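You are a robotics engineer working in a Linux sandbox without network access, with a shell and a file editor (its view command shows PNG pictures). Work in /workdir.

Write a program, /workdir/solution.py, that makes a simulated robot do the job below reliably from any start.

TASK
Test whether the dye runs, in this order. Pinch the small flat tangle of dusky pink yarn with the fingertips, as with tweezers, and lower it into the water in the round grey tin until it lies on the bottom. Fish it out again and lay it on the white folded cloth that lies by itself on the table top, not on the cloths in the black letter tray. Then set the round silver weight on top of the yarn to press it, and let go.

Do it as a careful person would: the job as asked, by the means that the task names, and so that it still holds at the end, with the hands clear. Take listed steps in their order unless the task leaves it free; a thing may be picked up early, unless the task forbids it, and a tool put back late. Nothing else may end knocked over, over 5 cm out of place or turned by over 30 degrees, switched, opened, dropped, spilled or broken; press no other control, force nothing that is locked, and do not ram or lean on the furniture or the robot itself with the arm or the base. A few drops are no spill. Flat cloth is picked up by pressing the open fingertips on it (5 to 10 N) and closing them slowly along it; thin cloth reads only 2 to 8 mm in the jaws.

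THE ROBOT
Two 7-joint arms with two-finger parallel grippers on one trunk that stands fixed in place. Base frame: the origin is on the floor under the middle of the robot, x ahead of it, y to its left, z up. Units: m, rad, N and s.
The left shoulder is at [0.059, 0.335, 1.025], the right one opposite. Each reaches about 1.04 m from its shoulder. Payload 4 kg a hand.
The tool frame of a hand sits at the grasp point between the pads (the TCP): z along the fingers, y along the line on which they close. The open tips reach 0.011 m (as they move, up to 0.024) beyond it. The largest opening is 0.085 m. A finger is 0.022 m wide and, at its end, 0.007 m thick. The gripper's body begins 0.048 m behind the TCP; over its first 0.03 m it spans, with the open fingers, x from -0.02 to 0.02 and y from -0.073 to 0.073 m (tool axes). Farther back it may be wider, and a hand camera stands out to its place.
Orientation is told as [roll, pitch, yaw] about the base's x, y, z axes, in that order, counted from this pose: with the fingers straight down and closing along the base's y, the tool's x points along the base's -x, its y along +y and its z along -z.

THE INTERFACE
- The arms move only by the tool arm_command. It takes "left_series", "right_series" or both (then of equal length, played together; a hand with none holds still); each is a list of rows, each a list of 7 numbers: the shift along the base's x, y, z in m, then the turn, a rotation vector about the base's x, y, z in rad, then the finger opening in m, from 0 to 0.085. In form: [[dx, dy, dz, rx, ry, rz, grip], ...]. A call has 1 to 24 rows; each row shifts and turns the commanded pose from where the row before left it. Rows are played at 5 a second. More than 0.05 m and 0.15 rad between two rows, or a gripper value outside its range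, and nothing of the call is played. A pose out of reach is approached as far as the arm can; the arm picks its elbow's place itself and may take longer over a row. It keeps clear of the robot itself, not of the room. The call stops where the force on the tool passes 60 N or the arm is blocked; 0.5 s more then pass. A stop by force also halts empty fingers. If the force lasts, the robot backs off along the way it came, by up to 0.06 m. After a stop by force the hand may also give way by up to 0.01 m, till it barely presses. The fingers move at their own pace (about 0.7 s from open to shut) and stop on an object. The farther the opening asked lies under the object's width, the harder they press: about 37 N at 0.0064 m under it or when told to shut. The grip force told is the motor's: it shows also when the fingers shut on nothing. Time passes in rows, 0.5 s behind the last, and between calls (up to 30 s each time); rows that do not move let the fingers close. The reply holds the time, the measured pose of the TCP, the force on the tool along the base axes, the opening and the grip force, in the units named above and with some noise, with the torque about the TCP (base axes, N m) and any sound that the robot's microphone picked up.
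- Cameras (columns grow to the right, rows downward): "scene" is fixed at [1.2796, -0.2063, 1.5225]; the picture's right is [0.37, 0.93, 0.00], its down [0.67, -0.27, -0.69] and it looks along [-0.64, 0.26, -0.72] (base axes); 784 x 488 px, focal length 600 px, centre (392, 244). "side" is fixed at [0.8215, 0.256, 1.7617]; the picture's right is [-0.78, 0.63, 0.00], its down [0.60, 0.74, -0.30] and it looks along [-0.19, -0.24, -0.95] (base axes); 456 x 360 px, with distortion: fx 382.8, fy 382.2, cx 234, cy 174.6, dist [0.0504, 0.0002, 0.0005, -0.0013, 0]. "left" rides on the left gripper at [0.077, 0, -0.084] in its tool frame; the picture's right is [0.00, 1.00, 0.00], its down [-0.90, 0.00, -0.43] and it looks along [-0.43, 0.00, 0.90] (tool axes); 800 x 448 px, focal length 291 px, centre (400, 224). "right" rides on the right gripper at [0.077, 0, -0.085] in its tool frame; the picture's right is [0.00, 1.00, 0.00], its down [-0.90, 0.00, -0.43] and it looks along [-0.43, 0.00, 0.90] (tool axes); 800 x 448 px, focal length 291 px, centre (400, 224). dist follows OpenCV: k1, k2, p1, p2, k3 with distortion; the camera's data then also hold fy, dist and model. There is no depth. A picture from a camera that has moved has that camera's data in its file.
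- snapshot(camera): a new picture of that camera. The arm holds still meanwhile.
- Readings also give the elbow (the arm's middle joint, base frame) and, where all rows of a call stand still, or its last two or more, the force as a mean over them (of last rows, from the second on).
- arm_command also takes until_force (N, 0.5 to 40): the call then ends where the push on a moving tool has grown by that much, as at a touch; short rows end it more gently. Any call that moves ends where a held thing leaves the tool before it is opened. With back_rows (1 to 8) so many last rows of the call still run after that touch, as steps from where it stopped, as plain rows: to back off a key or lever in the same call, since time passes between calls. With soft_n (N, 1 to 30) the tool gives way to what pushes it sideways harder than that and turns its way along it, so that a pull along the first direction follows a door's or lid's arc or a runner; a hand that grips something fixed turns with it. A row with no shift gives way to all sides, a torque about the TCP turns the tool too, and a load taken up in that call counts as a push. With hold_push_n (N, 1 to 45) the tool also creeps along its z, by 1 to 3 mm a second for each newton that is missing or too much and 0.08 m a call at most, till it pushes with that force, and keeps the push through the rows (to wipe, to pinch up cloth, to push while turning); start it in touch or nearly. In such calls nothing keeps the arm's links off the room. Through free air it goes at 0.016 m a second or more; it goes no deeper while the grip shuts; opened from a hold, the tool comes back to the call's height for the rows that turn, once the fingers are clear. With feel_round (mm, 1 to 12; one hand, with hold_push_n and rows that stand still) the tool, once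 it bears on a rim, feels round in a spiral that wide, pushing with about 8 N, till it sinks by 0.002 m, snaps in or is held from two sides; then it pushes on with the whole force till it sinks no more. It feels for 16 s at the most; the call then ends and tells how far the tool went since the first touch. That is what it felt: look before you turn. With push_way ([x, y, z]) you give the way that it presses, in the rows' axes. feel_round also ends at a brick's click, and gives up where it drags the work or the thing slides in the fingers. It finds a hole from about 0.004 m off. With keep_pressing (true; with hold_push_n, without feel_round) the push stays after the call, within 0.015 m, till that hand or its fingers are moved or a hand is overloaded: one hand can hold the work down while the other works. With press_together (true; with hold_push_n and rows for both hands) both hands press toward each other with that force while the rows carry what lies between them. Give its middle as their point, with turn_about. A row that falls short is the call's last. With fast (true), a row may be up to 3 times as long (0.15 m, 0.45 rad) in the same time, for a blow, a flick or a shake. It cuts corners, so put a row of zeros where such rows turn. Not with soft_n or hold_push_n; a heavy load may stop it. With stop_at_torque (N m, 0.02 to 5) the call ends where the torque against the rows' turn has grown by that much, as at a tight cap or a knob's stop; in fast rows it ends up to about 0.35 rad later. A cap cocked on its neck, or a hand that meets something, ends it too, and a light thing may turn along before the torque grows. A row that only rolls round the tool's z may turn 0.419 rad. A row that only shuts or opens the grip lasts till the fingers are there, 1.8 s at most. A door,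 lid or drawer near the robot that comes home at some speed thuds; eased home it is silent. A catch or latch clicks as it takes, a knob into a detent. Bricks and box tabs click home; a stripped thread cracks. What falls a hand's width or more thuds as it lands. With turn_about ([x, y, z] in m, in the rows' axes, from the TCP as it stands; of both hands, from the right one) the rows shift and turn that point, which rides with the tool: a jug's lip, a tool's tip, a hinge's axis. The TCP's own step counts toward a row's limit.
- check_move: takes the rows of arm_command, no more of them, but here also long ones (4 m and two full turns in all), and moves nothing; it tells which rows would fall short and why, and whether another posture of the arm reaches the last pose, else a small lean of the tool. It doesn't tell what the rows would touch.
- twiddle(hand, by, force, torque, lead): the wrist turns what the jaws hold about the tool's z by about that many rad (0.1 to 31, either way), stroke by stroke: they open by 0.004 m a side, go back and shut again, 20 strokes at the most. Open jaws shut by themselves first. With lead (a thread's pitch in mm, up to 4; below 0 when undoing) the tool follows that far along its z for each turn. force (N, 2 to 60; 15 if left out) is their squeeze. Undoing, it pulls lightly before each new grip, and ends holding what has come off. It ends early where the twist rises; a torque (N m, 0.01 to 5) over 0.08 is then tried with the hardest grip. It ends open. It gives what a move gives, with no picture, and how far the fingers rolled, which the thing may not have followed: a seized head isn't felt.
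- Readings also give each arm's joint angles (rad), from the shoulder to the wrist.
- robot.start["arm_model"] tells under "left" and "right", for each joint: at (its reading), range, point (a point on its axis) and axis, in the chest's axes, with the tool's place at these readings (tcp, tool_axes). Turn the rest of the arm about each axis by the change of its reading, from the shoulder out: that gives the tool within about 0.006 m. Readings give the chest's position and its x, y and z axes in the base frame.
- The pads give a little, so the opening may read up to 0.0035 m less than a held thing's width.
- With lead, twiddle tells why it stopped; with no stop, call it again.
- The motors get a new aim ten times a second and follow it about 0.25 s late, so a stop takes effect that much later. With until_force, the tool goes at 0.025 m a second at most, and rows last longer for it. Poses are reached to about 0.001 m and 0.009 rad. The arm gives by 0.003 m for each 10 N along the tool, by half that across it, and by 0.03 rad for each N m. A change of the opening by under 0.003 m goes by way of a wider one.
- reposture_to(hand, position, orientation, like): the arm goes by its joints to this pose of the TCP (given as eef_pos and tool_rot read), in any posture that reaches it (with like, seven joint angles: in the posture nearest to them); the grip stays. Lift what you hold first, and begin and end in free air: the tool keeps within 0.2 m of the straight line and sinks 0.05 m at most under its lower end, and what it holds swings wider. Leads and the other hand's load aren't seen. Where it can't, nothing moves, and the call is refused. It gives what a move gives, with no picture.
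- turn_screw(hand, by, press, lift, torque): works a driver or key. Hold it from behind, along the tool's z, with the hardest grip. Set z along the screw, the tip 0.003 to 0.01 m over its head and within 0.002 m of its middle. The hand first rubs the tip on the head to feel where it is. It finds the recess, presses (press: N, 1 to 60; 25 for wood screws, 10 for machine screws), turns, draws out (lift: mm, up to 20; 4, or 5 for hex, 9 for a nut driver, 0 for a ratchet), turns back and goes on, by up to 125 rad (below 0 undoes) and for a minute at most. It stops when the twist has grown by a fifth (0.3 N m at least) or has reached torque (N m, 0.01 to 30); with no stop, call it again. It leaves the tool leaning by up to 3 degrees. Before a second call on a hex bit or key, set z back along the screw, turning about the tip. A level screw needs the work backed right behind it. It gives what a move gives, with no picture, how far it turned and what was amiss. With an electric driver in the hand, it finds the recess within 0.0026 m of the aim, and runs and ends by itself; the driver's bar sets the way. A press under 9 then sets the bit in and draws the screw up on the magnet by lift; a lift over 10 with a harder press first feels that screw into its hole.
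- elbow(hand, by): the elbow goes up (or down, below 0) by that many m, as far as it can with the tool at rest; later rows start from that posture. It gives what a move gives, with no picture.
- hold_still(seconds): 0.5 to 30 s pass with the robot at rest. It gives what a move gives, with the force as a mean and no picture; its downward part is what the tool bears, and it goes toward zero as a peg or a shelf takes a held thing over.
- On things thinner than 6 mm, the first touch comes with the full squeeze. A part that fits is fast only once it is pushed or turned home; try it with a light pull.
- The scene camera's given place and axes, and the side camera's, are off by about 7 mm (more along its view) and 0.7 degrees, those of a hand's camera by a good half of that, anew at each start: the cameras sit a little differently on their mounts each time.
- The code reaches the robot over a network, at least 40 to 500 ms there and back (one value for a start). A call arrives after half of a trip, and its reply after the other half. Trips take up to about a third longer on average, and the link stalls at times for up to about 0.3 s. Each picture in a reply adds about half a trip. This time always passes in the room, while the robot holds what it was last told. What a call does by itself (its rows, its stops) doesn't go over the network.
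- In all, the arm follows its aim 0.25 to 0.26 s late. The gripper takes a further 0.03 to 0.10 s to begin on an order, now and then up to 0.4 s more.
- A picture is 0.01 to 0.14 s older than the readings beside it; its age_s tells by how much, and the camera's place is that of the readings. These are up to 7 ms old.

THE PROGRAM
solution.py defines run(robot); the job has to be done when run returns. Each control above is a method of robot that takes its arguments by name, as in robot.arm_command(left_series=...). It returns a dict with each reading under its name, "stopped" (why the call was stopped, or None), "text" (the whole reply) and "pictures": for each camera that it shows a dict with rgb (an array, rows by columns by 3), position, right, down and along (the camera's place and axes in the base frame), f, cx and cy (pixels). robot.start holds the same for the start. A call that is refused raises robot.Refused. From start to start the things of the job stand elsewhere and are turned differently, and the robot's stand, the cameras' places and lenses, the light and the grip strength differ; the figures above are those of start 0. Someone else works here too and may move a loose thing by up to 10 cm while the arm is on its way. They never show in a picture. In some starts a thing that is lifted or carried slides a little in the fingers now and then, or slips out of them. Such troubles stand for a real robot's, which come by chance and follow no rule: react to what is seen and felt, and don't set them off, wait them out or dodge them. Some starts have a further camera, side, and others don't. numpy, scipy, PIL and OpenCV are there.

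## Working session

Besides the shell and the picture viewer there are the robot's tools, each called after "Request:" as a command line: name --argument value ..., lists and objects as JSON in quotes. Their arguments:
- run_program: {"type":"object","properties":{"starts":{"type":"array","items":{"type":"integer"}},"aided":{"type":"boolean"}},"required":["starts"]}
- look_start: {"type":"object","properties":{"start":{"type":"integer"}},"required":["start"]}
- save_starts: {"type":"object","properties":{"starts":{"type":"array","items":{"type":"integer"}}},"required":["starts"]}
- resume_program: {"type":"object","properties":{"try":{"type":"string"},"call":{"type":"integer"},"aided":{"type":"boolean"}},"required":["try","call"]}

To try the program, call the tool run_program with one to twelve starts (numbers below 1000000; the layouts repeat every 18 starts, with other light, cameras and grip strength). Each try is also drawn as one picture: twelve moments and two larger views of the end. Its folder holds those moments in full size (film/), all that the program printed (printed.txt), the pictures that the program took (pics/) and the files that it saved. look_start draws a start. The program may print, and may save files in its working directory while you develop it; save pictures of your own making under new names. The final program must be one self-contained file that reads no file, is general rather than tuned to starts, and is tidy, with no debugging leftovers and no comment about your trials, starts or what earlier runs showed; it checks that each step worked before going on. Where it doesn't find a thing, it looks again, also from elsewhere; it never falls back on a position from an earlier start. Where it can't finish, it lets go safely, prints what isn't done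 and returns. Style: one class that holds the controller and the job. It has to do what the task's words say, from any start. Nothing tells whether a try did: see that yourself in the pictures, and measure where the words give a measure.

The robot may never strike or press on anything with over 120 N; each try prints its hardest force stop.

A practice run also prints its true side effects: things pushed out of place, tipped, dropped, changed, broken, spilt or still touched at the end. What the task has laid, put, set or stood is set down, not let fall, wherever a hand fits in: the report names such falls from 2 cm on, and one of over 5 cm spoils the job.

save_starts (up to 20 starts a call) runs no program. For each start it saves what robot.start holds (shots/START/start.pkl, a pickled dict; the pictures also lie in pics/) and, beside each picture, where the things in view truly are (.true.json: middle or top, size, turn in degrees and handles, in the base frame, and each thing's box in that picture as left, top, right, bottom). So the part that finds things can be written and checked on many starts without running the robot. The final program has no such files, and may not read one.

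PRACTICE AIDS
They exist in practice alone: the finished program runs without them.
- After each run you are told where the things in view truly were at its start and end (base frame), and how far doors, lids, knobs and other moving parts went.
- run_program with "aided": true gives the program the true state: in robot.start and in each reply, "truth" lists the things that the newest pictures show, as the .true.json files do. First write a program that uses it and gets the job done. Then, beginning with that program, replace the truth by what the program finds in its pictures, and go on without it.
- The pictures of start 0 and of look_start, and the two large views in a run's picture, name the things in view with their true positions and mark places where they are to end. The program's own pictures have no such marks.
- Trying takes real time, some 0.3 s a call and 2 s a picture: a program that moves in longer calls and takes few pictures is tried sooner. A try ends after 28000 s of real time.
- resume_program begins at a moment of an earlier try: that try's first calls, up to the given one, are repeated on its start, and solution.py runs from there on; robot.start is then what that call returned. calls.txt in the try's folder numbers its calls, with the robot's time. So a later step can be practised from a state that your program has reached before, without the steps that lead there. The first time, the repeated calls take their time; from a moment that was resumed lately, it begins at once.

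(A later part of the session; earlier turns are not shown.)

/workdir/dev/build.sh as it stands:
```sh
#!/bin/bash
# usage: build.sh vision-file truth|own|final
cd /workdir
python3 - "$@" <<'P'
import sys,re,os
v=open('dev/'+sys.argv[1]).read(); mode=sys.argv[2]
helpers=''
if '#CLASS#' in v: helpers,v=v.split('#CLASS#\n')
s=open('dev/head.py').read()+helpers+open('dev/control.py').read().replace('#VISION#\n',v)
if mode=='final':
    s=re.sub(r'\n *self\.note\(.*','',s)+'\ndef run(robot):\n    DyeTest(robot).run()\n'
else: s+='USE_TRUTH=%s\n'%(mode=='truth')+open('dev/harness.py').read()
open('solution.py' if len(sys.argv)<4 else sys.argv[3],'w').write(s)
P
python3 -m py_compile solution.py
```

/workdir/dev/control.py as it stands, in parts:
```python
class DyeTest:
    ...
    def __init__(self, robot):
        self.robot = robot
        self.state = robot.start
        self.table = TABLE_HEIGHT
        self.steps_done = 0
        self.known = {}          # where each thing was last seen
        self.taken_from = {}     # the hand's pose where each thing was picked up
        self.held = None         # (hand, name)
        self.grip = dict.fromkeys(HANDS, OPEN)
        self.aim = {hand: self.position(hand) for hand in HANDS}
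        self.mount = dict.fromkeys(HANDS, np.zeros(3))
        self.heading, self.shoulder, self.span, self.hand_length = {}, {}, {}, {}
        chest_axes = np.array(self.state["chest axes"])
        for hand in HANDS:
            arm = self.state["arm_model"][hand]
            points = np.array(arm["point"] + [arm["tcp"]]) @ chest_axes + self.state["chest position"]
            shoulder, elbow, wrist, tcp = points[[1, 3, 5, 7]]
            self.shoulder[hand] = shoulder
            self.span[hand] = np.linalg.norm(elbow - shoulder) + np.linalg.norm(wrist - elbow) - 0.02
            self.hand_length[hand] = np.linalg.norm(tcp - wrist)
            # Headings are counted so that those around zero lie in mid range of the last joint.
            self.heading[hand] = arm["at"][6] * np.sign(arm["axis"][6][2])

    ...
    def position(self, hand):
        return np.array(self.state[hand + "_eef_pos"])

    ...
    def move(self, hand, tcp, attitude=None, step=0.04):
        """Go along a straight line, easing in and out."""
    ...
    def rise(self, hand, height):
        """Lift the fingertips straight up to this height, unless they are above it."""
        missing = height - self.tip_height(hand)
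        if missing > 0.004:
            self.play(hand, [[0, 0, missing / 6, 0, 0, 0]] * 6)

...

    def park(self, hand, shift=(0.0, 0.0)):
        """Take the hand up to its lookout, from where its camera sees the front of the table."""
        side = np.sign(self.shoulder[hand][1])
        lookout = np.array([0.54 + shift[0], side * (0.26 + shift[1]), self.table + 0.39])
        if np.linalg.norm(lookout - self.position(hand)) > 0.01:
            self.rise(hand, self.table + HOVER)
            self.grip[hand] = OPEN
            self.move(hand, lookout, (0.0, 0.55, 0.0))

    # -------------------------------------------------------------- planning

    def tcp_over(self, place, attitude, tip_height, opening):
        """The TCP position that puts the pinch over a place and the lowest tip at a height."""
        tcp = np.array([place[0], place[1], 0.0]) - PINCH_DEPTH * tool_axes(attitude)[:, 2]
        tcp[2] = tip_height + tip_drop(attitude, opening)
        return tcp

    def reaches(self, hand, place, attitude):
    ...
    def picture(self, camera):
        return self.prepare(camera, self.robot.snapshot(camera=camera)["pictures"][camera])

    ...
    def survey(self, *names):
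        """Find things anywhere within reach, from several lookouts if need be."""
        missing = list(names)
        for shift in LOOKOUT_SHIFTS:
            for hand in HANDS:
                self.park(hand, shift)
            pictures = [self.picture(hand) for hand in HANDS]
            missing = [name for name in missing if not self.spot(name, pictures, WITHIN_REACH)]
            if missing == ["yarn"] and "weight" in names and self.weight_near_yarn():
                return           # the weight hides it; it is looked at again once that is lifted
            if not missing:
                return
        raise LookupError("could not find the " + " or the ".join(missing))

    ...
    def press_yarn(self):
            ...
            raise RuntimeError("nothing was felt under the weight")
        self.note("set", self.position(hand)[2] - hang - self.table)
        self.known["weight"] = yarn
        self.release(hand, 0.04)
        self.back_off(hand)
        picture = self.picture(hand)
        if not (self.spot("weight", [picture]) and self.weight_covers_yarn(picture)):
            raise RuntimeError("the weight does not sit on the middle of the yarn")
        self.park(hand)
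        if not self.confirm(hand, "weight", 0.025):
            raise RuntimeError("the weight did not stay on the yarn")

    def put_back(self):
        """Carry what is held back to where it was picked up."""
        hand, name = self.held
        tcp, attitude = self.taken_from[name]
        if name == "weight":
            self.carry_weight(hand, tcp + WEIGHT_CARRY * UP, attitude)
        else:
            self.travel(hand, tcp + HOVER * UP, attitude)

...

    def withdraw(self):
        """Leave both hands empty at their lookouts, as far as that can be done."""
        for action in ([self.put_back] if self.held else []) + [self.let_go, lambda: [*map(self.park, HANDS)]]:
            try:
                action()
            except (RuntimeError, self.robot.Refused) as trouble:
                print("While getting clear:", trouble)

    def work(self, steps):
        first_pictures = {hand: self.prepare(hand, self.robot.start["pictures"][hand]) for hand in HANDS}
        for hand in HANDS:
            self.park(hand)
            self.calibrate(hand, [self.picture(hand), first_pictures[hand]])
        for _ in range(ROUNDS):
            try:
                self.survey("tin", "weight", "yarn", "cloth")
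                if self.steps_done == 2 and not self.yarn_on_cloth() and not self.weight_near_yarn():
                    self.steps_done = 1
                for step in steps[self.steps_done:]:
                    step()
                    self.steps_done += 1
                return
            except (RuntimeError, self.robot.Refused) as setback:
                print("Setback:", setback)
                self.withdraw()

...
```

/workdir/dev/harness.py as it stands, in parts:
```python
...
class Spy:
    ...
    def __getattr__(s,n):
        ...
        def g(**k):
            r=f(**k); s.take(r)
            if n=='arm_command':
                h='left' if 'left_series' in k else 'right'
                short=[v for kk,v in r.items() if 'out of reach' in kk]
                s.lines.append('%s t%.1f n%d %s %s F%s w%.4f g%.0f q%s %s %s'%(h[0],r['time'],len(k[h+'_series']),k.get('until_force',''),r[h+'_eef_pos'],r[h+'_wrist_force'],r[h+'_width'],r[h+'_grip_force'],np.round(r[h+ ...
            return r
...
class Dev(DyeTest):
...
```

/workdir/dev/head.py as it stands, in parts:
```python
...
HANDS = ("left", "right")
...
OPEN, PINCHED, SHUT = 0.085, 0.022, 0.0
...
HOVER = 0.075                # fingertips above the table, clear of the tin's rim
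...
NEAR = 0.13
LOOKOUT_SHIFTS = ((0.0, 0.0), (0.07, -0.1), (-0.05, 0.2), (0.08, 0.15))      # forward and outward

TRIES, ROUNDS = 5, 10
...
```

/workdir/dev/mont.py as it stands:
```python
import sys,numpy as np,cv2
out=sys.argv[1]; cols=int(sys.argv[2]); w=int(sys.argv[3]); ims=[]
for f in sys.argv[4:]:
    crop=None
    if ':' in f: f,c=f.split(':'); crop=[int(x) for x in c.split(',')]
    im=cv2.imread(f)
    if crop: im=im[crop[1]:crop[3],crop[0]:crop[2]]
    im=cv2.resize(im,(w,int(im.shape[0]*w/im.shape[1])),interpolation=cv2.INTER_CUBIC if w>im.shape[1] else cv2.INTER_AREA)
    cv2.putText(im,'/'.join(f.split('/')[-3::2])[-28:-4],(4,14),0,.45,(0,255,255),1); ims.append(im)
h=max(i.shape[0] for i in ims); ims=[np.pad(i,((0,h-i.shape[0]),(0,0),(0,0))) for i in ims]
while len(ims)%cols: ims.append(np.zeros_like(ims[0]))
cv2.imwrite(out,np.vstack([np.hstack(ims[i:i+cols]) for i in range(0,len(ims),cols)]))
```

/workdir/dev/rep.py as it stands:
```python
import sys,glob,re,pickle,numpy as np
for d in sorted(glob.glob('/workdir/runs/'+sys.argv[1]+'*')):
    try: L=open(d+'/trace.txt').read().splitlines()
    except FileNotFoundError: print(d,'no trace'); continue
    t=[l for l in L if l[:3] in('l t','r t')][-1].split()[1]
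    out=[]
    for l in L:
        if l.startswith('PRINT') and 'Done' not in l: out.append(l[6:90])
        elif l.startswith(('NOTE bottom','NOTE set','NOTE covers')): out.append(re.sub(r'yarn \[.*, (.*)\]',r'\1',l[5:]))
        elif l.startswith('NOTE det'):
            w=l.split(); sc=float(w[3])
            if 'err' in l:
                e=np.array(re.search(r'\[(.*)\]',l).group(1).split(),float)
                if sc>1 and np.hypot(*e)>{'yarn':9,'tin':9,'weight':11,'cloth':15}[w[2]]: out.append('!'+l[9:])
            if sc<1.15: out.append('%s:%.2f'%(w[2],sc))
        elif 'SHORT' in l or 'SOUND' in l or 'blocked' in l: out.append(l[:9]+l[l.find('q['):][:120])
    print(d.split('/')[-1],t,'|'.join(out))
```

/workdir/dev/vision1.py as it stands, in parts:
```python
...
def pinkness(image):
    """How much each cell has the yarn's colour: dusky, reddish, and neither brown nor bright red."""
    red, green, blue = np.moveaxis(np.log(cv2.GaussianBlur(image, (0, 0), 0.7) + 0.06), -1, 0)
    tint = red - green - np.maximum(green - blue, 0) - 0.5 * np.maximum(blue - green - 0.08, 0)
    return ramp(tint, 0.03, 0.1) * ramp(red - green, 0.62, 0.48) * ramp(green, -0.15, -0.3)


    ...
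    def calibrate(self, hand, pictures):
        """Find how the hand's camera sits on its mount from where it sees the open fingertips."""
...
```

```bash
cd /workdir/dev; python3 rep.py 007; cut -c1-210 ../runs/007_start32/trace.txt | sed -n 5,95p
```

```text
007_start22 t167.7 !weight 1.98 err [ -6.5 -10.5] |tin:0.66|yarn:0.00|Setback: the fingers closed to 3.4 mm, not on the yarn|tin:0.70|bottom 0.0012 0.0 0.751 t1|set 0.0235|covers 0.0009 0.0001 478 0
007_start23 t136.5 tin:0.53|bottom 0.001 0.0 0.751 t1|set 0.024|covers -0.0 -0.0034 543 0
007_start32 t484.7 tin:0.62|Setback: the yarn no longer lies between the fingertips|tin:0.53|bottom 0.0013 0.0 0.751 t1|r t101.0 q[ 1.3  1.4 -0.8]  SHORT ['row 15 (row 15: joint 1 at its end (1 is at the shoulder); short by 0.003 m and 0.0 rad)']|r t101.9 q[ 1.3  1.4 -0.8]  SHORT ['row 1 (row 1: joint 1 at its end (1 is at the shoulder); short by 0.003 m and 0.0 rad)']|r t102.9 q[ 1.3  1.4 -0.8]  SHORT ['row 1 (row 1: joint 1 at its end (1 is at the shoulder); short by 0.005 m and 0.0 rad)']|Setback: the right hand did not reach its pose|r t145.9 q[ 1.3  1.4 -0.8]  SHORT ['row 16 (row 16: joint 1 at its end (1 is at the shoulder); short by 0.011 m and 0.017 rad)']|r t146.9 q[ 1.3  1.4 -0.8]  SHORT ['row 1 (row 1: joint 1 at its end (1 is at the shoulder); short by 0.005 m and 0.0 rad)']|r t148.0 q[ 1.3  1.4 -0.8]  SHORT ['row 2 (row 2: joint 1 at its end (1 is at the shoulder); short by 0.009 m and 0.017 rad)']|Setback: the right hand did not reach its pose|r t189.5 q[ 1.3  1.4 -0.8]  SHORT ['row 16 (row 16: joint 1 at its end (1 is at the shoulder); short by 0.015 m and 0.017 rad)']|r t190.5 q[ 1.3  1.4 -0.8]  SHORT ['row 1 (row 1: joint 1 at its end (1 is at the shoulder); short by 0.003 m and 0.0 rad)']|r t191.4 q[ 1.3  1.4 -0.8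]  SHORT ['row 1 (row 1: joint 1 at its end (1 is at the shoulder); short by 0.005 m and 0.0 rad)']|Setback: the right hand did not reach its pose|r t236.1 q[ 1.3  1.4 -0.8]  SHORT ['row 16 (row 16: joint 1 at its end (1 is at the shoulder); short by 0.016 m and 0.035 rad)']|r t237.1 q[ 1.3  1.4 -0.8]  SHORT ['row 1 (row 1: joint 1 at its end (1 is at the shoulder); short by 0.004 m and 0.0 rad)']|r t238.3 q[ 1.3  1.4 -0.8]  SHORT ['row 2 (row 2: joint 1 at its end (1 is at the shoulder); short by 0.007 m and 0.017 rad)']|Setback: the right hand did not reach its pose|r t281.9 q[ 1.3  1.4 -0.8]  SHORT ['row 15 (row 15: joint 1 at its end (1 is at the shoulder); short by 0.003 m and 0.0 rad)']|r t283.0 q[ 1.3  1.4 -0.8]  SHORT ['row 2 (row 2: joint 1 at its end (1 is at the shoulder); short by 0.008 m and 0.017 rad)']|r t284.0 q[ 1.3  1.4 -0.8]  SHORT ['row 1 (row 1: joint 1 at its end (1 is at the shoulder); short by 0.004 m and 0.017 rad)']|Setback: the right hand did not reach its pose|r t328.3 q[ 1.3  1.4 -0.8]  SHORT ['row 16 (row 16: joint 1 at its end (1 is at the shoulder); short by 0.014 m and 0.017 rad)']|r t329.2 q[ 1.3  1.4 -0.8]  SHORT ['row 1 (row 1: joint 1 at its end (1 is at the shoulder); short by 0.004 m and 0.0 rad)']|r t330.4 q[ 1.3  1.4 -0.8]  SHORT ['row 2 (row 2: joint 1 at its end (1 is at the shoulder); short by 0.011 m and 0.017 rad)']|Setback: the right hand did not reach its pose|r t373.0 q[ 1.3  1.4 -0.8]  SHORT ['row 16 (row 16: joint 1 at its end (1 is at the shoulder); short by 0.014 m and 0.035 rad)']|r t373.9 q[ 1.3  1.4 -0.8]  SHORT ['row 1 (row 1: joint 1 at its end (1 is at the shoulder); short by 0.004 m and 0.0 rad)']|r t375.1 q[ 1.3  1.4 -0.8]  SHORT ['row 2 (row 2: joint 1 at its end (1 is at the shoulder); short by 0.01 m and 0.017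 rad)']|Setback: the right hand did not reach its pose|r t418.3 q[ 1.3  1.4 -0.8]  SHORT ['row 15 (row 15: joint 1 at its end (1 is at the shoulder); short by 0.007 m and 0.017 rad)']|r t419.4 q[ 1.3  1.4 -0.8]  SHORT ['row 2 (row 2: joint 1 at its end (1 is at the shoulder); short by 0.005 m and 0.017 rad)']|r t420.6 q[ 1.3  1.4 -0.8]  SHORT ['row 2 (row 2: joint 1 at its end (1 is at the shoulder); short by 0.007 m and 0.017 rad)']|Setback: the right hand did not reach its pose|r t464.5 q[ 1.3  1.4 -0.8]  SHORT ['row 15 (row 15: joint 1 at its end (1 is at the shoulder); short by 0.005 m and 0.017 rad)']|r t465.6 q[ 1.3  1.4 -0.8]  SHORT ['row 2 (row 2: joint 1 at its end (1 is at the shoulder); short by 0.009 m and 0.017 rad)']|r t466.6 q[ 1.3  1.4 -0.8]  SHORT ['row 1 (row 1: joint 1 at its end (1 is at the shoulder); short by 0.003 m and 0.017 rad)']|Setback: the right hand did not reach its pose|Not done: fishing it out and laying it on the cloth; setting the weight on it.
007_start33 t120.2 tin:0.73|bottom 0.0017 0.0 0.751 t0|set 0.0236|covers -0.0005 -0.0001 502 0
007_start34 t133.3 !weight 2.09 err [-11.8 -20.8] |!yarn 2.35 err [-2.1 -9. ] -3.0|!cloth 1.44 err [ -0.6 -15.9] 2.0|tin:0.37|bottom 0.0011 0.0 0.751 t1|set 0.0277|covers 0.0008 -0.002 548 0
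007_start35 t123.3 bottom 0.0013 0.0 0.751 t1|set 0.0241|covers 0.0006 -0.0008 400 0
NOTE contrast 0.307
r t13.6 n24  [0.5137, -0.2579, 1.126] F[0.1, -1.1, -0.1] w0.0850 g0 q[1.7 1.1 0.6]  
r t15.8 n7  [0.5406, -0.2614, 1.1295] F[-0.5, 0.9, 0.3] w0.0850 g0 q[ 1.7  0.9 -0.2]  
NOTE pic 1 right yarn [0.687, -0.12, 0.746] y109.0 t0 weight [0.74, 0.22, 0.766] y86.0 t0
NOTE contrast 0.3238
NOTE contrast 0.2569
NOTE pic 2 left yarn [0.687, -0.12, 0.746] y109.0 t0 weight [0.74, 0.22, 0.766] y86.0 t0
NOTE pic 3 right yarn [0.687, -0.12, 0.746] y109.0 t0 weight [0.74, 0.22, 0.766] y86.0 t0
NOTE det tin 1.29 err [-0.4 -1. ] 
NOTE det weight 1.80 err [-2.1 -5.4] 
NOTE size 0.0987 0.0448
NOTE size 0.0968 0.0372
NOTE det yarn 2.32 err [ 2.2 -1.4] -2.0
NOTE det cloth 1.41 err [ 0.4 -7.4] 1.0
r t24.8 n13  [0.6852, -0.1233, 0.8371] F[0.2, 0.4, 0.6] w0.0850 g0 q[ 1.3  0.9 -0.5]  
NOTE pic 4 right yarn [0.687, -0.12, 0.746] y109.0 t0 weight [0.74, 0.22, 0.766] y86.0 t0
NOTE det tin 0.62 err [-7.8 49.6] 
NOTE size 0.0995 0.0382
NOTE det yarn 2.30 err [2.2 1. ] -2.0
r t27.0 n5  [0.685, -0.1221, 0.8371] F[0.1, 0.0, -0.5] w0.0545 g0 q[ 1.3  0.9 -0.5]  
r t32.0 n24 3.0 [0.6857, -0.1222, 0.7623] F[0.4, -0.1, 0.7] w0.0545 g0 q[ 1.4  0.8 -0.6] stopped in row 21 (right hand): the force on the tool changed by as much as was asked; the commanded pose now lies on the
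r t33.0 n1  [0.6857, -0.1223, 0.7655] F[-0.5, -0.4, -0.9] w0.0545 g0 q[ 1.4  0.8 -0.6]  
NOTE pic 5 right yarn [0.77, -0.107, 0.746] y107.0 t0 weight [0.74, 0.22, 0.766] y86.0 t0
NOTE size 0.0823 0.0396
NOTE det yarn 1.90 err [-5.3 -1.2] -1.0
PRINT Setback: the yarn no longer lies between the fingertips
r t34.4 n1  [0.6857, -0.1223, 0.7652] F[0.1, -0.8, 1.3] w0.0545 g0 q[ 1.4  0.8 -0.6]  
r t36.4 n6  [0.6853, -0.122, 0.841] F[0.5, 0.9, -0.3] w0.0540 g0 q[ 1.3  0.9 -0.6]  
r t39.9 n13  [0.5397, -0.2617, 1.1295] F[-0.8, 0.0, 0.9] w0.0852 g0 q[ 1.7  0.9 -0.3]  
NOTE pic 6 left yarn [0.77, -0.107, 0.746] y107.0 t0 weight [0.74, 0.22, 0.766] y86.0 t0
NOTE pic 7 right yarn [0.77, -0.107, 0.746] y107.0 t0 weight [0.74, 0.22, 0.766] y86.0 t0
NOTE det tin 1.31 err [-1.  -1.1] 
NOTE det weight 1.66 err [-2.6 -5.8] 
NOTE size 0.0974 0.046
NOTE size 0.0979 0.0369
NOTE det yarn 2.27 err [ 1.2 -2. ] -2.0
NOTE det cloth 1.36 err [ 0.1 -7.1] -2.0
r t48.3 n14  [0.7674, -0.1129, 0.8386] F[0.3, 0.6, -0.3] w0.0852 g0 q[ 0.9  1.3 -0.5]  
NOTE pic 8 right yarn [0.77, -0.107, 0.746] y107.0 t0 weight [0.74, 0.22, 0.766] y86.0 t0
NOTE det tin 0.53 err [17.5 59.1] 
NOTE size 0.1 0.038
NOTE det yarn 2.34 err [2.1 0.3] -1.0
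r t50.5 n5  [0.7679, -0.1093, 0.838] F[-0.4, 0.6, 0.1] w0.0541 g0 q[ 0.9  1.3 -0.5]  
r t55.4 n24 3.0 [0.7684, -0.1095, 0.7625] F[0.2, -0.1, 0.1] w0.0541 g0 q[ 0.9  1.2 -0.6] stopped in row 21 (right hand): the force on the tool changed by as much as was asked; the commanded pose now lies on the
r t56.3 n1  [0.7674, -0.1088, 0.7666] F[-0.7, -0.9, 0.4] w0.0542 g0 q[ 0.9  1.2 -0.6]  
NOTE pic 9 right yarn [0.77, -0.107, 0.746] y107.0 t0 weight [0.74, 0.22, 0.766] y86.0 t0
NOTE size 0.1005 0.0381
NOTE det yarn 2.38 err [2.2 0.6] -1.0
r t58.1 n1  [0.7676, -0.1083, 0.7673] F[1.1, 1.9, 2.5] w0.0212 g30 q[ 0.9  1.2 -0.6]  
r t61.4 n6  [0.7675, -0.1093, 0.8408] F[-0.7, -0.6, -0.4] w0.0212 g30 q[ 0.9  1.3 -0.5]  
r t64.9 n14  [0.6494, -0.3196, 0.8427] F[0.0, -0.4, 0.0] w0.0212 g30 q[ 1.6  1.2 -0.9]  
NOTE pic 10 right yarn [0.653, -0.319, 0.822] y92.0 t1 weight [0.74, 0.22, 0.766] y86.0 t0
NOTE det tin 1.56 err [-0.7  0.1] 
r t67.1 n5  [0.6852, -0.3173, 0.8418] F[0.5, 0.6, 0.0] w0.0212 g29 q[ 1.5  1.2 -0.8]  
r t71.9 n22 3.0 [0.6856, -0.316, 0.7713] F[-0.5, 0.4, 0.5] w0.0212 g30 q[ 1.5  1.1 -0.9] stopped in row 20 (right hand): the force on the tool changed by as much as was asked; the commanded pose now lies on the
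NOTE bottom 0.0013 0.0 yarn [0.689, -0.316, 0.751] t1
r t77.0 n1  [0.6857, -0.316, 0.7713] F[-0.7, -0.4, 0.1] w0.0519 g0 q[ 1.5  1.1 -0.9]  
r t78.9 n6  [0.6863, -0.3169, 0.8514] F[-0.4, -0.8, -0.1] w0.0519 g0 q[ 1.5  1.2 -0.8]  
r t80.9 n6  [0.6561, -0.3197, 0.8849] F[-0.7, 0.0, -0.2] w0.0853 g0 q[ 1.5  1.2 -0.8]  
NOTE pic 11 right yarn [0.689, -0.316, 0.76] y92.0 t0 weight [0.74, 0.22, 0.766] y86.0 t0
NOTE size 0.0992 0.0365
NOTE det yarn 2.04 err [ 1.3 -0.3] -2.0
NOTE det tin 1.43 err [-0.6 -0. ] 
r t83.4 n6  [0.6851, -0.3185, 0.8371] F[-0.4, 0.1, -0.7] w0.0848 g0 q[ 1.5  1.2 -0.8]  
NOTE pic 12 right yarn [0.689, -0.316, 0.76] y92.0 t0 weight [0.74, 0.22, 0.766] y86.0 t0
NOTE det tin 1.35 err [-0.9 -0.1] 
NOTE size 0.0992 0.0374
NOTE det yarn 2.05 err [ 2.  -0.3] -2.0
r t85.7 n5  [0.6861, -0.3183, 0.8369] F[0.1, -0.3, 0.1] w0.0540 g0 q[ 1.5  1.2 -0.8]  
r t89.6 n16 3.0 [0.6865, -0.3173, 0.7772] F[-0.2, -0.1, -0.3] w0.0540 g0 q[ 1.5  1.1 -0.9]  
NOTE pic 13 right yarn [0.689, -0.316, 0.76] y92.0 t0 weight [0.74, 0.22, 0.766] y86.0 t0
NOTE size 0.1018 0.0372
NOTE det yarn 1.89 err [2.  0.1] -2.0
r t91.6 n1  [0.6864, -0.3175, 0.7773] F[-0.5, -0.5, 0.2] w0.0228 g28 q[ 1.5  1.1 -0.9]  
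r t94.8 n6  [0.6863, -0.3192, 0.8391] F[0.2, 0.0, -0.2] w0.0228 g29 q[ 1.5  1.2 -0.8]  
r t101.0 n18  [0.6367, -0.0155, 0.8404] F[-0.1, 0.2, 0.3] w0.0228 g28 q[ 1.3  1.4 -0.8]  SHORT ['row 15 (row 15: joint 1 at its end (1 is at the shoulder); short by 0.003 m and 0.0 rad)']
r t101.9 n5  [0.6366, -0.0156, 0.8401] F[0.3, -0.2, -0.4] w0.0228 g28 q[ 1.3  1.4 -0.8]  SHORT ['row 1 (row 1: joint 1 at its end (1 is at the shoulder); short by 0.003 m and 0.0 rad)']
r t102.9 n5  [0.6369, -0.0149, 0.8407] F[-0.7, 0.2, 0.2] w0.0228 g28 q[ 1.3  1.4 -0.8]  SHORT ['row 1 (row 1: joint 1 at its end (1 is at the shoulder); short by 0.005 m and 0.0 rad)']
PRINT Setback: the right hand did not reach its pose
r t107.0 n17  [0.6849, -0.3183, 0.8517] F[0.2, 0.5, 0.4] w0.0228 g28 q[ 1.5  1.4 -0.9]  
r t108.8 n5  [0.6836, -0.3191, 0.8513] F[0.4, 0.6, -0.1] w0.0228 g28 q[ 1.5  1.4 -0.9]  
r t114.2 n23 3.0 [0.684, -0.3185, 0.7698] F[-0.8, 0.2, 0.6] w0.0228 g28 q[ 1.5  1.3 -0.9] stopped in row 22 (right hand): the force on the tool changed by as much as was asked; the commanded pose now lies on th
r t115.5 n1  [0.684, -0.3186, 0.7698] F[-0.6, 0.5, 0.2] w0.0504 g0 q[ 1.5  1.3 -0.9]  
r t117.4 n6  [0.6828, -0.3184, 0.841] F[-0.1, -0.1, 0.3] w0.0504 g0 q[ 1.5  1.3 -0.9]  
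r t120.8 n13  [0.5388, -0.2621, 1.1298] F[-0.3, 0.5, 0.8] w0.0851 g0 q[ 1.7  1.5 -1.1]  
NOTE pic 14 left yarn [0.687, -0.319, 0.76] y92.0 t0 weight [0.74, 0.22, 0.766] y86.0 t0
NOTE pic 15 right yarn [0.687, -0.319, 0.76] y92.0 t0 weight [0.74, 0.22, 0.766] y86.0 t0
NOTE det tin 1.31 err [ 0.1 -0.8] 
NOTE det weight 1.70 err [-2.1 -5.5] 
NOTE size 0.1038 0.0487
NOTE size 0.094 0.0374
```

```bash
cd /workdir/dev; python3 - <<'E'
import pickle,numpy as np,glob
for n in range(18):
    s=pickle.load(open('/workdir/shots/%d/start.pkl'%n,'rb'))
    print(n,np.round(s['right_joint angles'],2),np.round(s['left_joint angles'],2),s['chest position'])
print(np.round(s['arm_model']['right']['range'],2).tolist()); print(np.round(s['arm_model']['left']['range'],2).tolist())
print(np.round(s['arm_model']['right']['axis'],2).tolist());print(np.round(s['arm_model']['right']['point'],3).tolist())
E
sed -n 40,46p ../runs/007_start32/calls.txt | cut -c1-300; python3 mont.py ../view/m.png 3 500 ../runs/007_start32/film/*0[1-3]*.png; ls ../runs/007_start32/film
```

```text
0 [-0.41  0.56 -1.09  1.45  0.5   1.43  2.45] [-0.14  0.43 -0.61  1.43  0.24  1.36  2.67] [-0.0, 0.0, 1.0248]
1 [-0.81  0.56 -1.41  1.58  0.55  1.48  2.51] [-0.04  0.26 -0.57  1.55  0.14  1.37  2.59] [0.0001, 0.0001, 1.0248]
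2 [-0.21  0.31 -0.87  1.41  0.24  1.53  2.5 ] [-0.12  0.33 -0.43  1.5   0.14  1.35  2.83] [0.0001, -0.0002, 1.025]
3 [-0.    0.32 -0.66  1.39  0.2   1.49  2.5 ] [-0.15  0.55 -0.78  1.4   0.38  1.35  2.5 ] [-0.0001, 0.0002, 1.0249]
4 [-0.61  0.35 -1.3   1.5   0.33  1.54  2.46] [ 0.06  0.34 -0.56  1.52  0.18  1.34  2.5 ] [-0.0, 0.0001, 1.0248]
5 [-0.03  0.33 -0.69  1.43  0.21  1.45  2.48] [-0.32  0.48 -0.85  1.5   0.37  1.33  2.58] [0.0, 0.0, 1.0247]
6 [-0.32  0.34 -0.98  1.53  0.28  1.42  2.47] [-0.27  0.52 -0.88  1.44  0.4   1.37  2.52] [0.0001, 0.0, 1.0248]
7 [-0.7   0.58 -1.39  1.49  0.57  1.54  2.46] [ 0.28  0.39 -0.4   1.37  0.15  1.41  2.47] [0.0, -0.0001, 1.025]
8 [-0.5   0.39 -1.24  1.5   0.36  1.52  2.4 ] [-0.13  0.42 -0.57  1.47  0.23  1.32  2.69] [-0.0003, 0.0, 1.0248]
9 [-0.67  0.59 -1.31  1.61  0.58  1.4   2.44] [-0.06  0.54 -0.7   1.32  0.34  1.4   2.52] [-0.0001, -0.0, 1.0249]
10 [-0.25  0.26 -0.83  1.43  0.19  1.53  2.57] [-0.3   0.42 -1.06  1.53  0.37  1.41  2.35] [0.0, -0.0, 1.0248]
11 [-0.24  0.51 -0.85  1.4   0.38  1.4   2.52] [-0.15  0.48 -0.68  1.43  0.3   1.34  2.6 ] [-0.0002, -0.0, 1.0249]
12 [-0.2   0.27 -0.8   1.43  0.19  1.52  2.56] [ 0.04  0.21 -0.43  1.5   0.09  1.45  2.67] [-0.0001, 0.0, 1.025]
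13 [-0.41  0.56 -1.1   1.42  0.49  1.46  2.46] [-0.14  0.44 -0.62  1.44  0.26  1.34  2.65] [-0.0001, 0.0, 1.0248]
14 [-0.52  0.5  -1.14  1.42  0.45  1.5   2.54] [ 0.11  0.34 -0.54  1.43  0.18  1.42  2.49] [-0.0001, -0.0002, 1.0248]
15 [-0.32  0.51 -0.96  1.36  0.41  1.48  2.52] [ 0.04  0.25 -0.47  1.56  0.12  1.36  2.62] [0.0002, 0.0, 1.0249]
16 [-0.18  0.3  -0.79  1.49  0.21  1.44  2.52] [-0.07  0.2  -0.54  1.47  0.1   1.5   2.67] [-0.0, 0.0, 1.0247]
17 [-0.51  0.38 -1.25  1.46  0.36  1.56  2.41] [-0.18  0.42 -0.61  1.51  0.25  1.29  2.69] [0.0, -0.0001, 1.0247]
[[-3.05, 3.05], [-2.2, 2.2], [-3.05, 3.05], [0.03, 2.53], [-3.05, 3.05], [-2.04, 2.04], [-3.05, 3.05]]
[[-3.05, 3.05], [-2.2, 2.2], [-3.05, 3.05], [0.03, 2.53], [-3.05, 3.05], [-2.04, 2.04], [-3.05, 3.05]]
[[0.0, 0.0, 1.0], [0.48, 0.87, 0.0], [-0.32, 0.18, -0.93], [-0.62, 0.7, 0.35], [-0.75, -0.67, 0.01], [-0.67, 0.75, -0.0], [-0.0, -0.0, 1.0]]
[[0.06, -0.33, -0.128], [0.057, -0.335, 0.0], [0.122, -0.378, 0.196], [0.186, -0.411, 0.394], [0.337, -0.267, 0.393], [0.416, -0.197, 0.392], [0.416, -0.196, 0.224]]
40 85.7 s arm_command
41 89.6 s arm_command
42 89.9 s snapshot
43 91.6 s arm_command
44 92.9 s hold_still
45 94.8 s arm_command
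46 97.1 s hold_still
00_0s.png
01_32s.png
02_55s.png
03_81s.png
04_107s.png
05_129s.png
06_172s.png
07_203s.png
08_264s.png
09_330s.png
10_401s.png
11_485s.png
```

```bash
cd /workdir/dev; python3 mont.py ../view/m.png 3 500 ../runs/007_start32/film/0[1-6]*.png
```

```text
(no output)
```

View /workdir/view/m.png

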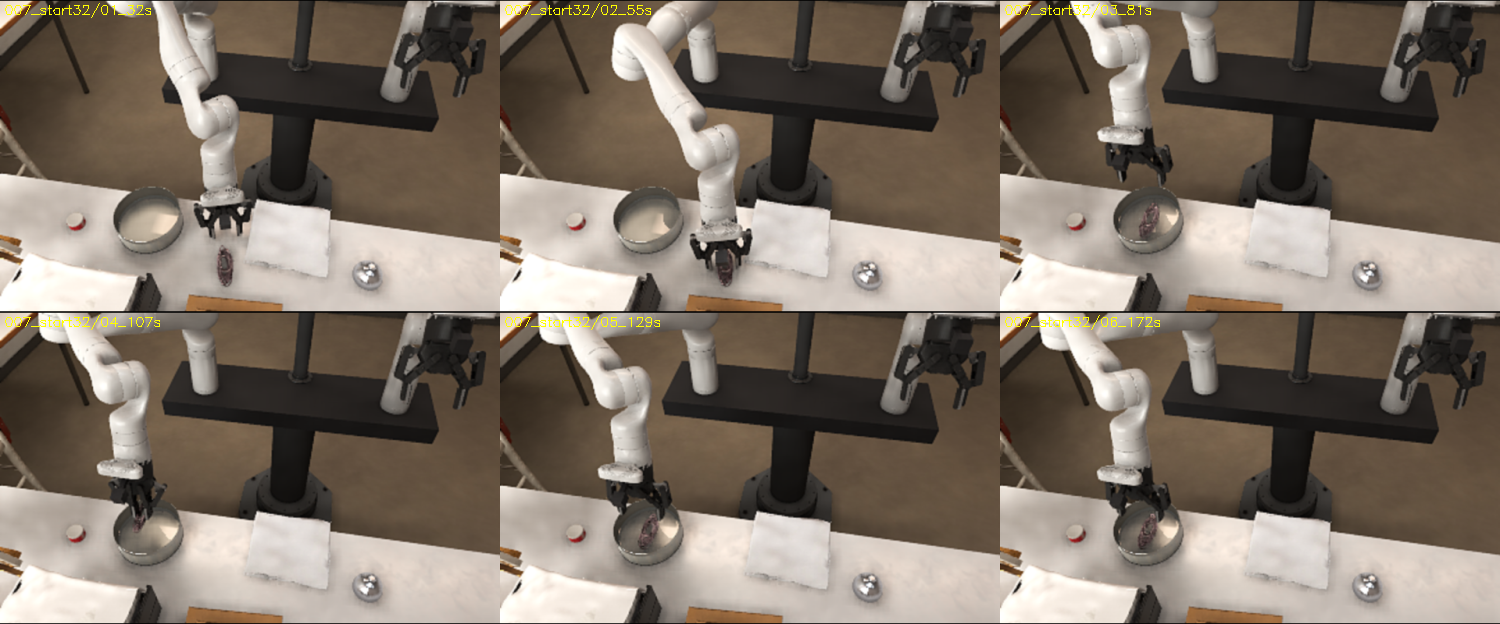

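```bash
cd /workdir; cat > solution.py <<'E'
import numpy as np
def run(robot):
    def show(t,r): print(t,r['time'],r['right_eef_pos'],r['right_joint angles'],r['right_elbow'],[v for k,v in r.items() if 'reach' in k],r['stopped'])
    show('start',robot.start)
    print(robot.check_move(right_series=[[-0.05,0.3,0,0,0,0.5,0]])['text'][:400])
    r=robot.arm_command(right_series=[[-0.05/15,0.3/15,0,0,0,0.5/15,0]]*15); show('over',r)
    r=robot.elbow(hand='right',by=0.3); show('elbow',r); print(r['text'][:300])
    r=robot.arm_command(right_series=[[0,0.05/3,0,0,0,0,0]]*3); show('on',r)
    r=robot.arm_command(right_series=[[0.05/15,-0.35/15,0,0,0,-0.5/15,0]]*15); show('back',r)
    r=robot.elbow(hand='right',by=0.3); show('elbow',r)
    r=robot.elbow(hand='right',by=0.3); show('elbow',r)
E
```

```text
(no output)
```

Request:
resume_program --try "007_start32" --call 46

```text
start 32: the program ran to its end; ended at 112 s after 7 calls; force stops 0; side effects: yarn ends is still touched; picture: runs/008_start32/film.png
truly, at the start (base frame, m): yarn tangle middle [0.687, -0.12, 0.746], turned 109.0 degrees; striped tin middle [0.691, -0.315, 0.767], turned -168.0 degrees; folded cotton middle [0.666, 0.036, 0.745], turned 89.0 degrees; pattern weight middle [0.74, 0.22, 0.766], turned 86.0 degrees
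truly, at the end (base frame, m): yarn tangle middle [0.689, -0.361, 0.825], turned 92.0 degrees; striped tin middle [0.691, -0.315, 0.767], turned -168.0 degrees; folded cotton middle [0.666, 0.036, 0.745], turned 89.0 degrees; pattern weight middle [0.74, 0.22, 0.766], turned 86.0 degrees; pin pot middle [0.72, -0.5, 0.752], turned -90.0 degrees; calico piece middle [0.928, -0.375, 0.854], its own corners [[0.861, -0.25, 0.816], [0.86, -0.487, 0.806], [1.019, -0.494, 0.856], [1.026, -0.259, 0.86]], 78% lying open; folded calico middle [1.0, -0.363, 0.828], turned -89.0 degrees; folded calico middle [1.008, -0.363, 0.849], turned -91.0 degrees; folded calico middle [1.013, -0.363, 0.809], turned -90.0 degrees; green folder middle [1.006, -0.363, 0.762], turned -90.0 degrees; sketch pad middle [1.012, -0.363, 0.773], turned -90.0 degrees; pattern pad middle [1.02, -0.363, 0.75], turned -90.0 degrees; upper letter tray middle [1.03, -0.363, 0.827], turned -90.0 degrees; lower letter tray middle [1.03, -0.363, 0.769], turned -90.0 degrees; small mailing box middle [0.935, -0.072, 0.793], turned -87.0 degrees; table easel middle [0.885, -0.679, 0.98], turned -90.0 degrees
start 97.1 [0.6864, -0.3192, 0.8392] [2.539, -1.176, 1.824, 1.466, 1.34, 1.194, -0.834] [0.386, -0.5374, 1.1927] [] None
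every row is in reach
over 101.1 [0.637, -0.0171, 0.8396] [3.061, -1.243, 1.77, 1.333, 1.379, 1.265, -0.744] [0.4541, -0.3469, 1.1659] [] None
elbow 102.2 [0.6371, -0.0175, 0.8396] [3.06, -1.243, 1.77, 1.335, 1.379, 1.265, -0.744] [0.4541, -0.3469, 1.1659] ['row 1'] None
time: 102.2
left_eef_pos: [0.5401, 0.2585, 1.1307]
left_tool_rot: [-0.002, 0.548, 3.136]
left_wrist_force: [0.0, 0.0, 0.1]
left_wrist_torque: [0.02, -0.03, 0.04]
left_width: 0.0851
left_grip_force: 0.0
left_joint angles: [0.072, 0.044, -0.152, 1.688, 0.157, 0.88, -0.284]
left_elbow: [0.0789, 0.3345,
on 103.3 [0.6377, -0.0149, 0.8399] [3.06, -1.361, 1.576, 1.326, 1.545, 1.422, -0.768] [0.4711, -0.3533, 1.1185] ['row 1 (row 1: joint 1 at its end (1 is at the shoulder); short by 0.014 m and 0.0 rad)'] None
back 107.0 [0.6857, -0.3619, 0.842] [2.445, -1.353, 1.553, 1.459, 1.536, 1.421, -0.785] [0.3821, -0.5804, 1.1223] [] None
elbow 111.2 [0.686, -0.3618, 0.8416] [2.979, -0.773, 3.042, 1.436, 0.063, 0.675, 0.051] [0.3509, -0.355, 1.3279] ['row 1'] None
elbow 112.2 [0.6862, -0.3618, 0.8416] [2.979, -0.773, 3.042, 1.436, 0.065, 0.675, 0.051] [0.3496, -0.3581, 1.3268] ['row 1'] None
```

```bash
cd /workdir/dev; python3 - <<'E'
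s=open('control.py').read()
a=s.index("    def park("); b=s.index("    # -------------------------------------------------------------- planning")
s=s[:a]+'''    def park(self, hand, lookout=LOOKOUTS[0]):
        """Take the hand up to a lookout, from where its camera sees the front of the table."""
        ahead, aside, lean = lookout
        tcp = np.array([ahead, aside * np.sign(self.shoulder[hand][1]), self.table + LOOKOUT_HEIGHT])
        if np.linalg.norm(tcp - self.position(hand)) > 0.01:
            self.rise(hand, self.table + HOVER)
            self.grip[hand] = OPEN
            self.move(hand, tcp, (0.0, lean, 0.0))

    def restore_posture(self, hand):
        """Bring a parked arm back to its first posture if its joints have wandered toward their ends."""
        if np.abs(np.subtract(self.state[hand + "_joint angles"], self.posture[hand])).max() > 1.2:
            self.state = self.robot.reposture_to(hand=hand, position=self.state[hand + "_eef_pos"],
                                                 orientation=self.state[hand + "_tool_rot"], like=self.posture[hand])
            self.aim[hand] = self.position(hand)

'''+s[b:]
s=s.replace('''        for shift in LOOKOUT_SHIFTS:
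            for hand in HANDS:
                self.park(hand, shift)
''','''        for lookout in LOOKOUTS:
            for hand in HANDS:
                self.park(hand, lookout)
''')
s=s.replace('''        self.heading, self.shoulder, self.span, self.hand_length = {}, {}, {}, {}
''','''        self.heading, self.posture, self.shoulder, self.span, self.hand_length = {}, {}, {}, {}, {}
''')
s=s.replace('''            self.park(hand)
            self.calibrate(''','''            self.park(hand)
            self.posture[hand] = list(self.state[hand + "_joint angles"])
            self.calibrate(''')
a=s.index("    def withdraw("); b=s.index("    def work(")
s=s[:a]+'''    def get_clear(self):
        for hand in HANDS:
            self.park(hand)
        for hand in self.posture:
            self.restore_posture(hand)

    def withdraw(self):
        """Leave both hands empty at their lookouts, as far as that can be done."""
        for action in (self.put_back, self.let_go, self.get_clear):
            try:
                action()
            except (RuntimeError, self.robot.Refused) as trouble:
                print("While getting clear:", trouble)

'''+s[b:]
s=s.replace('''        """Carry what is held back to where it was picked up."""
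        hand, name = self.held
''','''        """Carry what is held, if anything is, back to where it was picked up."""
        if not self.held:
            return
        hand, name = self.held
''')
open('control.py','w').write(s)
h=open('head.py').read()
h=h.replace('''LOOKOUT_SHIFTS = ((0.0, 0.0), (0.07, -0.1), (-0.05, 0.2), (0.08, 0.15))      # forward and outward
''','''LOOKOUTS = ((0.63, 0.26, 0.47), (0.58, 0.15, 0.25), (0.6, 0.42, 0.3), (0.72, 0.33, 0.55))     # x, |y|, lean
LOOKOUT_HEIGHT = 0.37
''')
open('head.py','w').write(h)
s=open('harness.py').read()
s=s.replace("np.round(r[h+'_joint angles'],1)[[3,5,6]],","str(np.round(r[h+'_joint angles'],1).tolist()).replace(' ','')+' e%.2f'%r[h+'_elbow'][2],")
s=s.replace("""(r['stopped'] or '')[:150].replace('the force on the tool changed by as much as was asked; the commanded pose now lies on the row\\'s line, as far along as the tool got','touch')""","""(r['stopped'] or '').split('; the commanded')[0].replace('the force on the tool changed by as much as was asked','touch')[:110]""")
s=s.replace("            return r\n","            elif n=='reposture_to': s.lines.append('PRINT reposture %s'%r[k['hand']+'_joint angles'])\n            return r\n")
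open('harness.py','w').write(s)
s=open('rep.py').read()
s=s.replace("    print(d.split('/')[-1],t,'|'.join(out))","""    Q=np.array([[*map(float,m.group(1).split(',')),float(m.group(2))] for m in (re.search(r'q\\[(.*?)\\] e([\\d.]+)',l) for l in L) if m])
    print(d.split('/')[-1],t,'j2min %.1f j1max %.1f j3max %.1f elb %.2f'%(Q[2:,1].min(),abs(Q[:,0]).max(),abs(Q[:,2]).max(),Q[:,7].min()),'|'.join(out)[:700])""").replace("if sc<1.15: out","if sc<1.15 and not (w[2]=='tin' and sc<1 and L[i+1].startswith('NOTE size')): out").replace("for l in L:\n        if l.startswith('PRINT')","for i,l in enumerate(L):\n        if l.startswith('PRINT')")
open('rep.py','w').write(s)
E
./build.sh vision1.py own; cd ..; python3 - <<'E'
s=open('solution.py').read()
s=s[:s.index('def run(robot)')]+'''
def run(robot):
    spy=Spy(robot); j=Dev(spy); j.heading={h:0.0 for h in HANDS}
    print(j.state['right_joint angles'])
    j.posture['right']=[-0.1,0.3,0.0,1.45,0.0,0.9,0.0]
    j.get_clear(); print(j.state['right_joint angles'],j.state['right_eef_pos'],j.state['right_tool_rot'])
    for l in LOOKOUTS:
        for h in HANDS: j.park(h,l); j.picture(h)
    print('\\n'.join(l for l in spy.lines if not l.startswith('NOTE')))
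'''
open('solution.py','w').write(s)
E
sed -n 50,58p runs/007_start32/calls.txt
```

```text
50 107.0 s arm_command
51 108.8 s arm_command
52 114.2 s arm_command
53 115.5 s arm_command
54 117.4 s arm_command
55 120.8 s arm_command
56 121.0 s snapshot
57 121.4 s snapshot
58 128.7 s arm_command
```

Request:
resume_program --try "007_start32" --call 55

```text
start 32: the program ran to its end; ended at 151 s after 17 calls; force stops 0; side effects: none; picture: runs/009_start32/film.png
truly, at the start (base frame, m): yarn tangle middle [0.687, -0.12, 0.746], turned 109.0 degrees; striped tin middle [0.691, -0.315, 0.767], turned -168.0 degrees; folded cotton middle [0.666, 0.036, 0.745], turned 89.0 degrees; pattern weight middle [0.74, 0.22, 0.766], turned 86.0 degrees
truly, at the end (base frame, m): yarn tangle middle [0.687, -0.319, 0.76], turned 92.0 degrees; striped tin middle [0.691, -0.315, 0.767], turned -168.0 degrees; folded cotton middle [0.666, 0.036, 0.745], turned 89.0 degrees; pattern weight middle [0.74, 0.22, 0.766], turned 86.0 degrees; calico piece middle [0.928, -0.375, 0.854], its own corners [[0.861, -0.25, 0.816], [0.86, -0.487, 0.806], [1.019, -0.494, 0.856], [1.026, -0.259, 0.86]], 78% lying open; folded calico middle [1.008, -0.363, 0.849], turned -91.0 degrees; pin pot middle [0.72, -0.5, 0.752], turned -90.0 degrees; folded calico middle [1.0, -0.363, 0.828], turned -89.0 degrees; folded calico middle [1.013, -0.363, 0.809], turned -90.0 degrees; stitched canvas middle [0.873, -0.69, 0.949], turned -93.0 degrees; table easel middle [0.885, -0.679, 0.98], turned -90.0 degrees; pattern sheet middle [0.94, 0.315, 0.74], its own corners [[0.882, 0.385, 0.74], [0.893, 0.238, 0.74], [0.998, 0.245, 0.74], [0.987, 0.392, 0.74]], 100%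 lying open; upper letter tray middle [1.03, -0.363, 0.827], turned -90.0 degrees; copier power key middle [1.07, 0.175, 0.88], slid to -0.0 (shut 0.0, open 0.002); sketch pad middle [1.012, -0.363, 0.773], turned -90.0 degrees
truly, parts that move: copier power key slides from 0 (shut) to 2 (open) mm: -0 at the start, -0 to -0 on the way, -0 at the end
[2.272, -0.768, 1.124, 1.724, 1.183, 1.515, -1.101]
[0.126, 0.298, -0.058, 1.408, 0.122, 0.97, -0.22] [0.6296, -0.2575, 1.1098] [0.005, 0.476, -3.138]
l t122.9 n7  [0.6289, 0.2597, 1.1101] F[0.2, -0.3, -0.3] w0.0851 g0 q[0.1,0.3,-0.1,1.4,0.1,1.0,-0.2] e1.43  
r t125.1 n7  [0.6297, -0.2574, 1.1098] F[0.3, -1.1, -0.1] w0.0850 g0 q[2.5,-0.9,1.4,1.4,1.3,1.5,-0.9] e1.31  
PRINT reposture [0.126, 0.298, -0.058, 1.408, 0.122, 0.97, -0.22]
l t135.2 n8  [0.5795, 0.1503, 1.1103] F[0.1, 0.9, 0.5] w0.0851 g0 q[0.3,0.4,-0.2,1.2,0.2,1.3,-0.4] e1.41  
r t137.8 n7  [0.5799, -0.1497, 1.1106] F[0.0, 0.4, -1.0] w0.0850 g0 q[0.3,0.4,-0.1,1.2,0.1,1.3,-0.4] e1.41  
l t141.2 n11  [0.5982, 0.4212, 1.1103] F[0.0, 0.5, 0.0] w0.0851 g0 q[-0.3,0.4,-0.1,1.3,-0.0,1.2,0.2] e1.42  
r t144.5 n11  [0.5993, -0.4212, 1.1101] F[0.4, -0.6, -0.1] w0.0850 g0 q[-0.2,0.4,-0.0,1.3,-0.1,1.2,0.2] e1.42  
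l t147.3 n8  [0.7201, 0.3315, 1.1071] F[0.9, 0.5, 0.9] w0.0851 g0 q[-0.0,0.5,-0.1,1.2,0.1,0.9,-0.0] e1.40  
r t150.1 n8  [0.7211, -0.3299, 1.1094] F[-0.8, 0.9, 0.4] w0.0850 g0 q[-0.0,0.5,-0.0,1.2,0.0,0.9,0.0] e1.40
```

```bash
cd /workdir/dev; ls ../runs/009_start32/pics/*.png | tail -8 | xargs python3 mont.py ../view/m.png 2 640; ./build.sh vision1.py own
```

```text
(no output)
```

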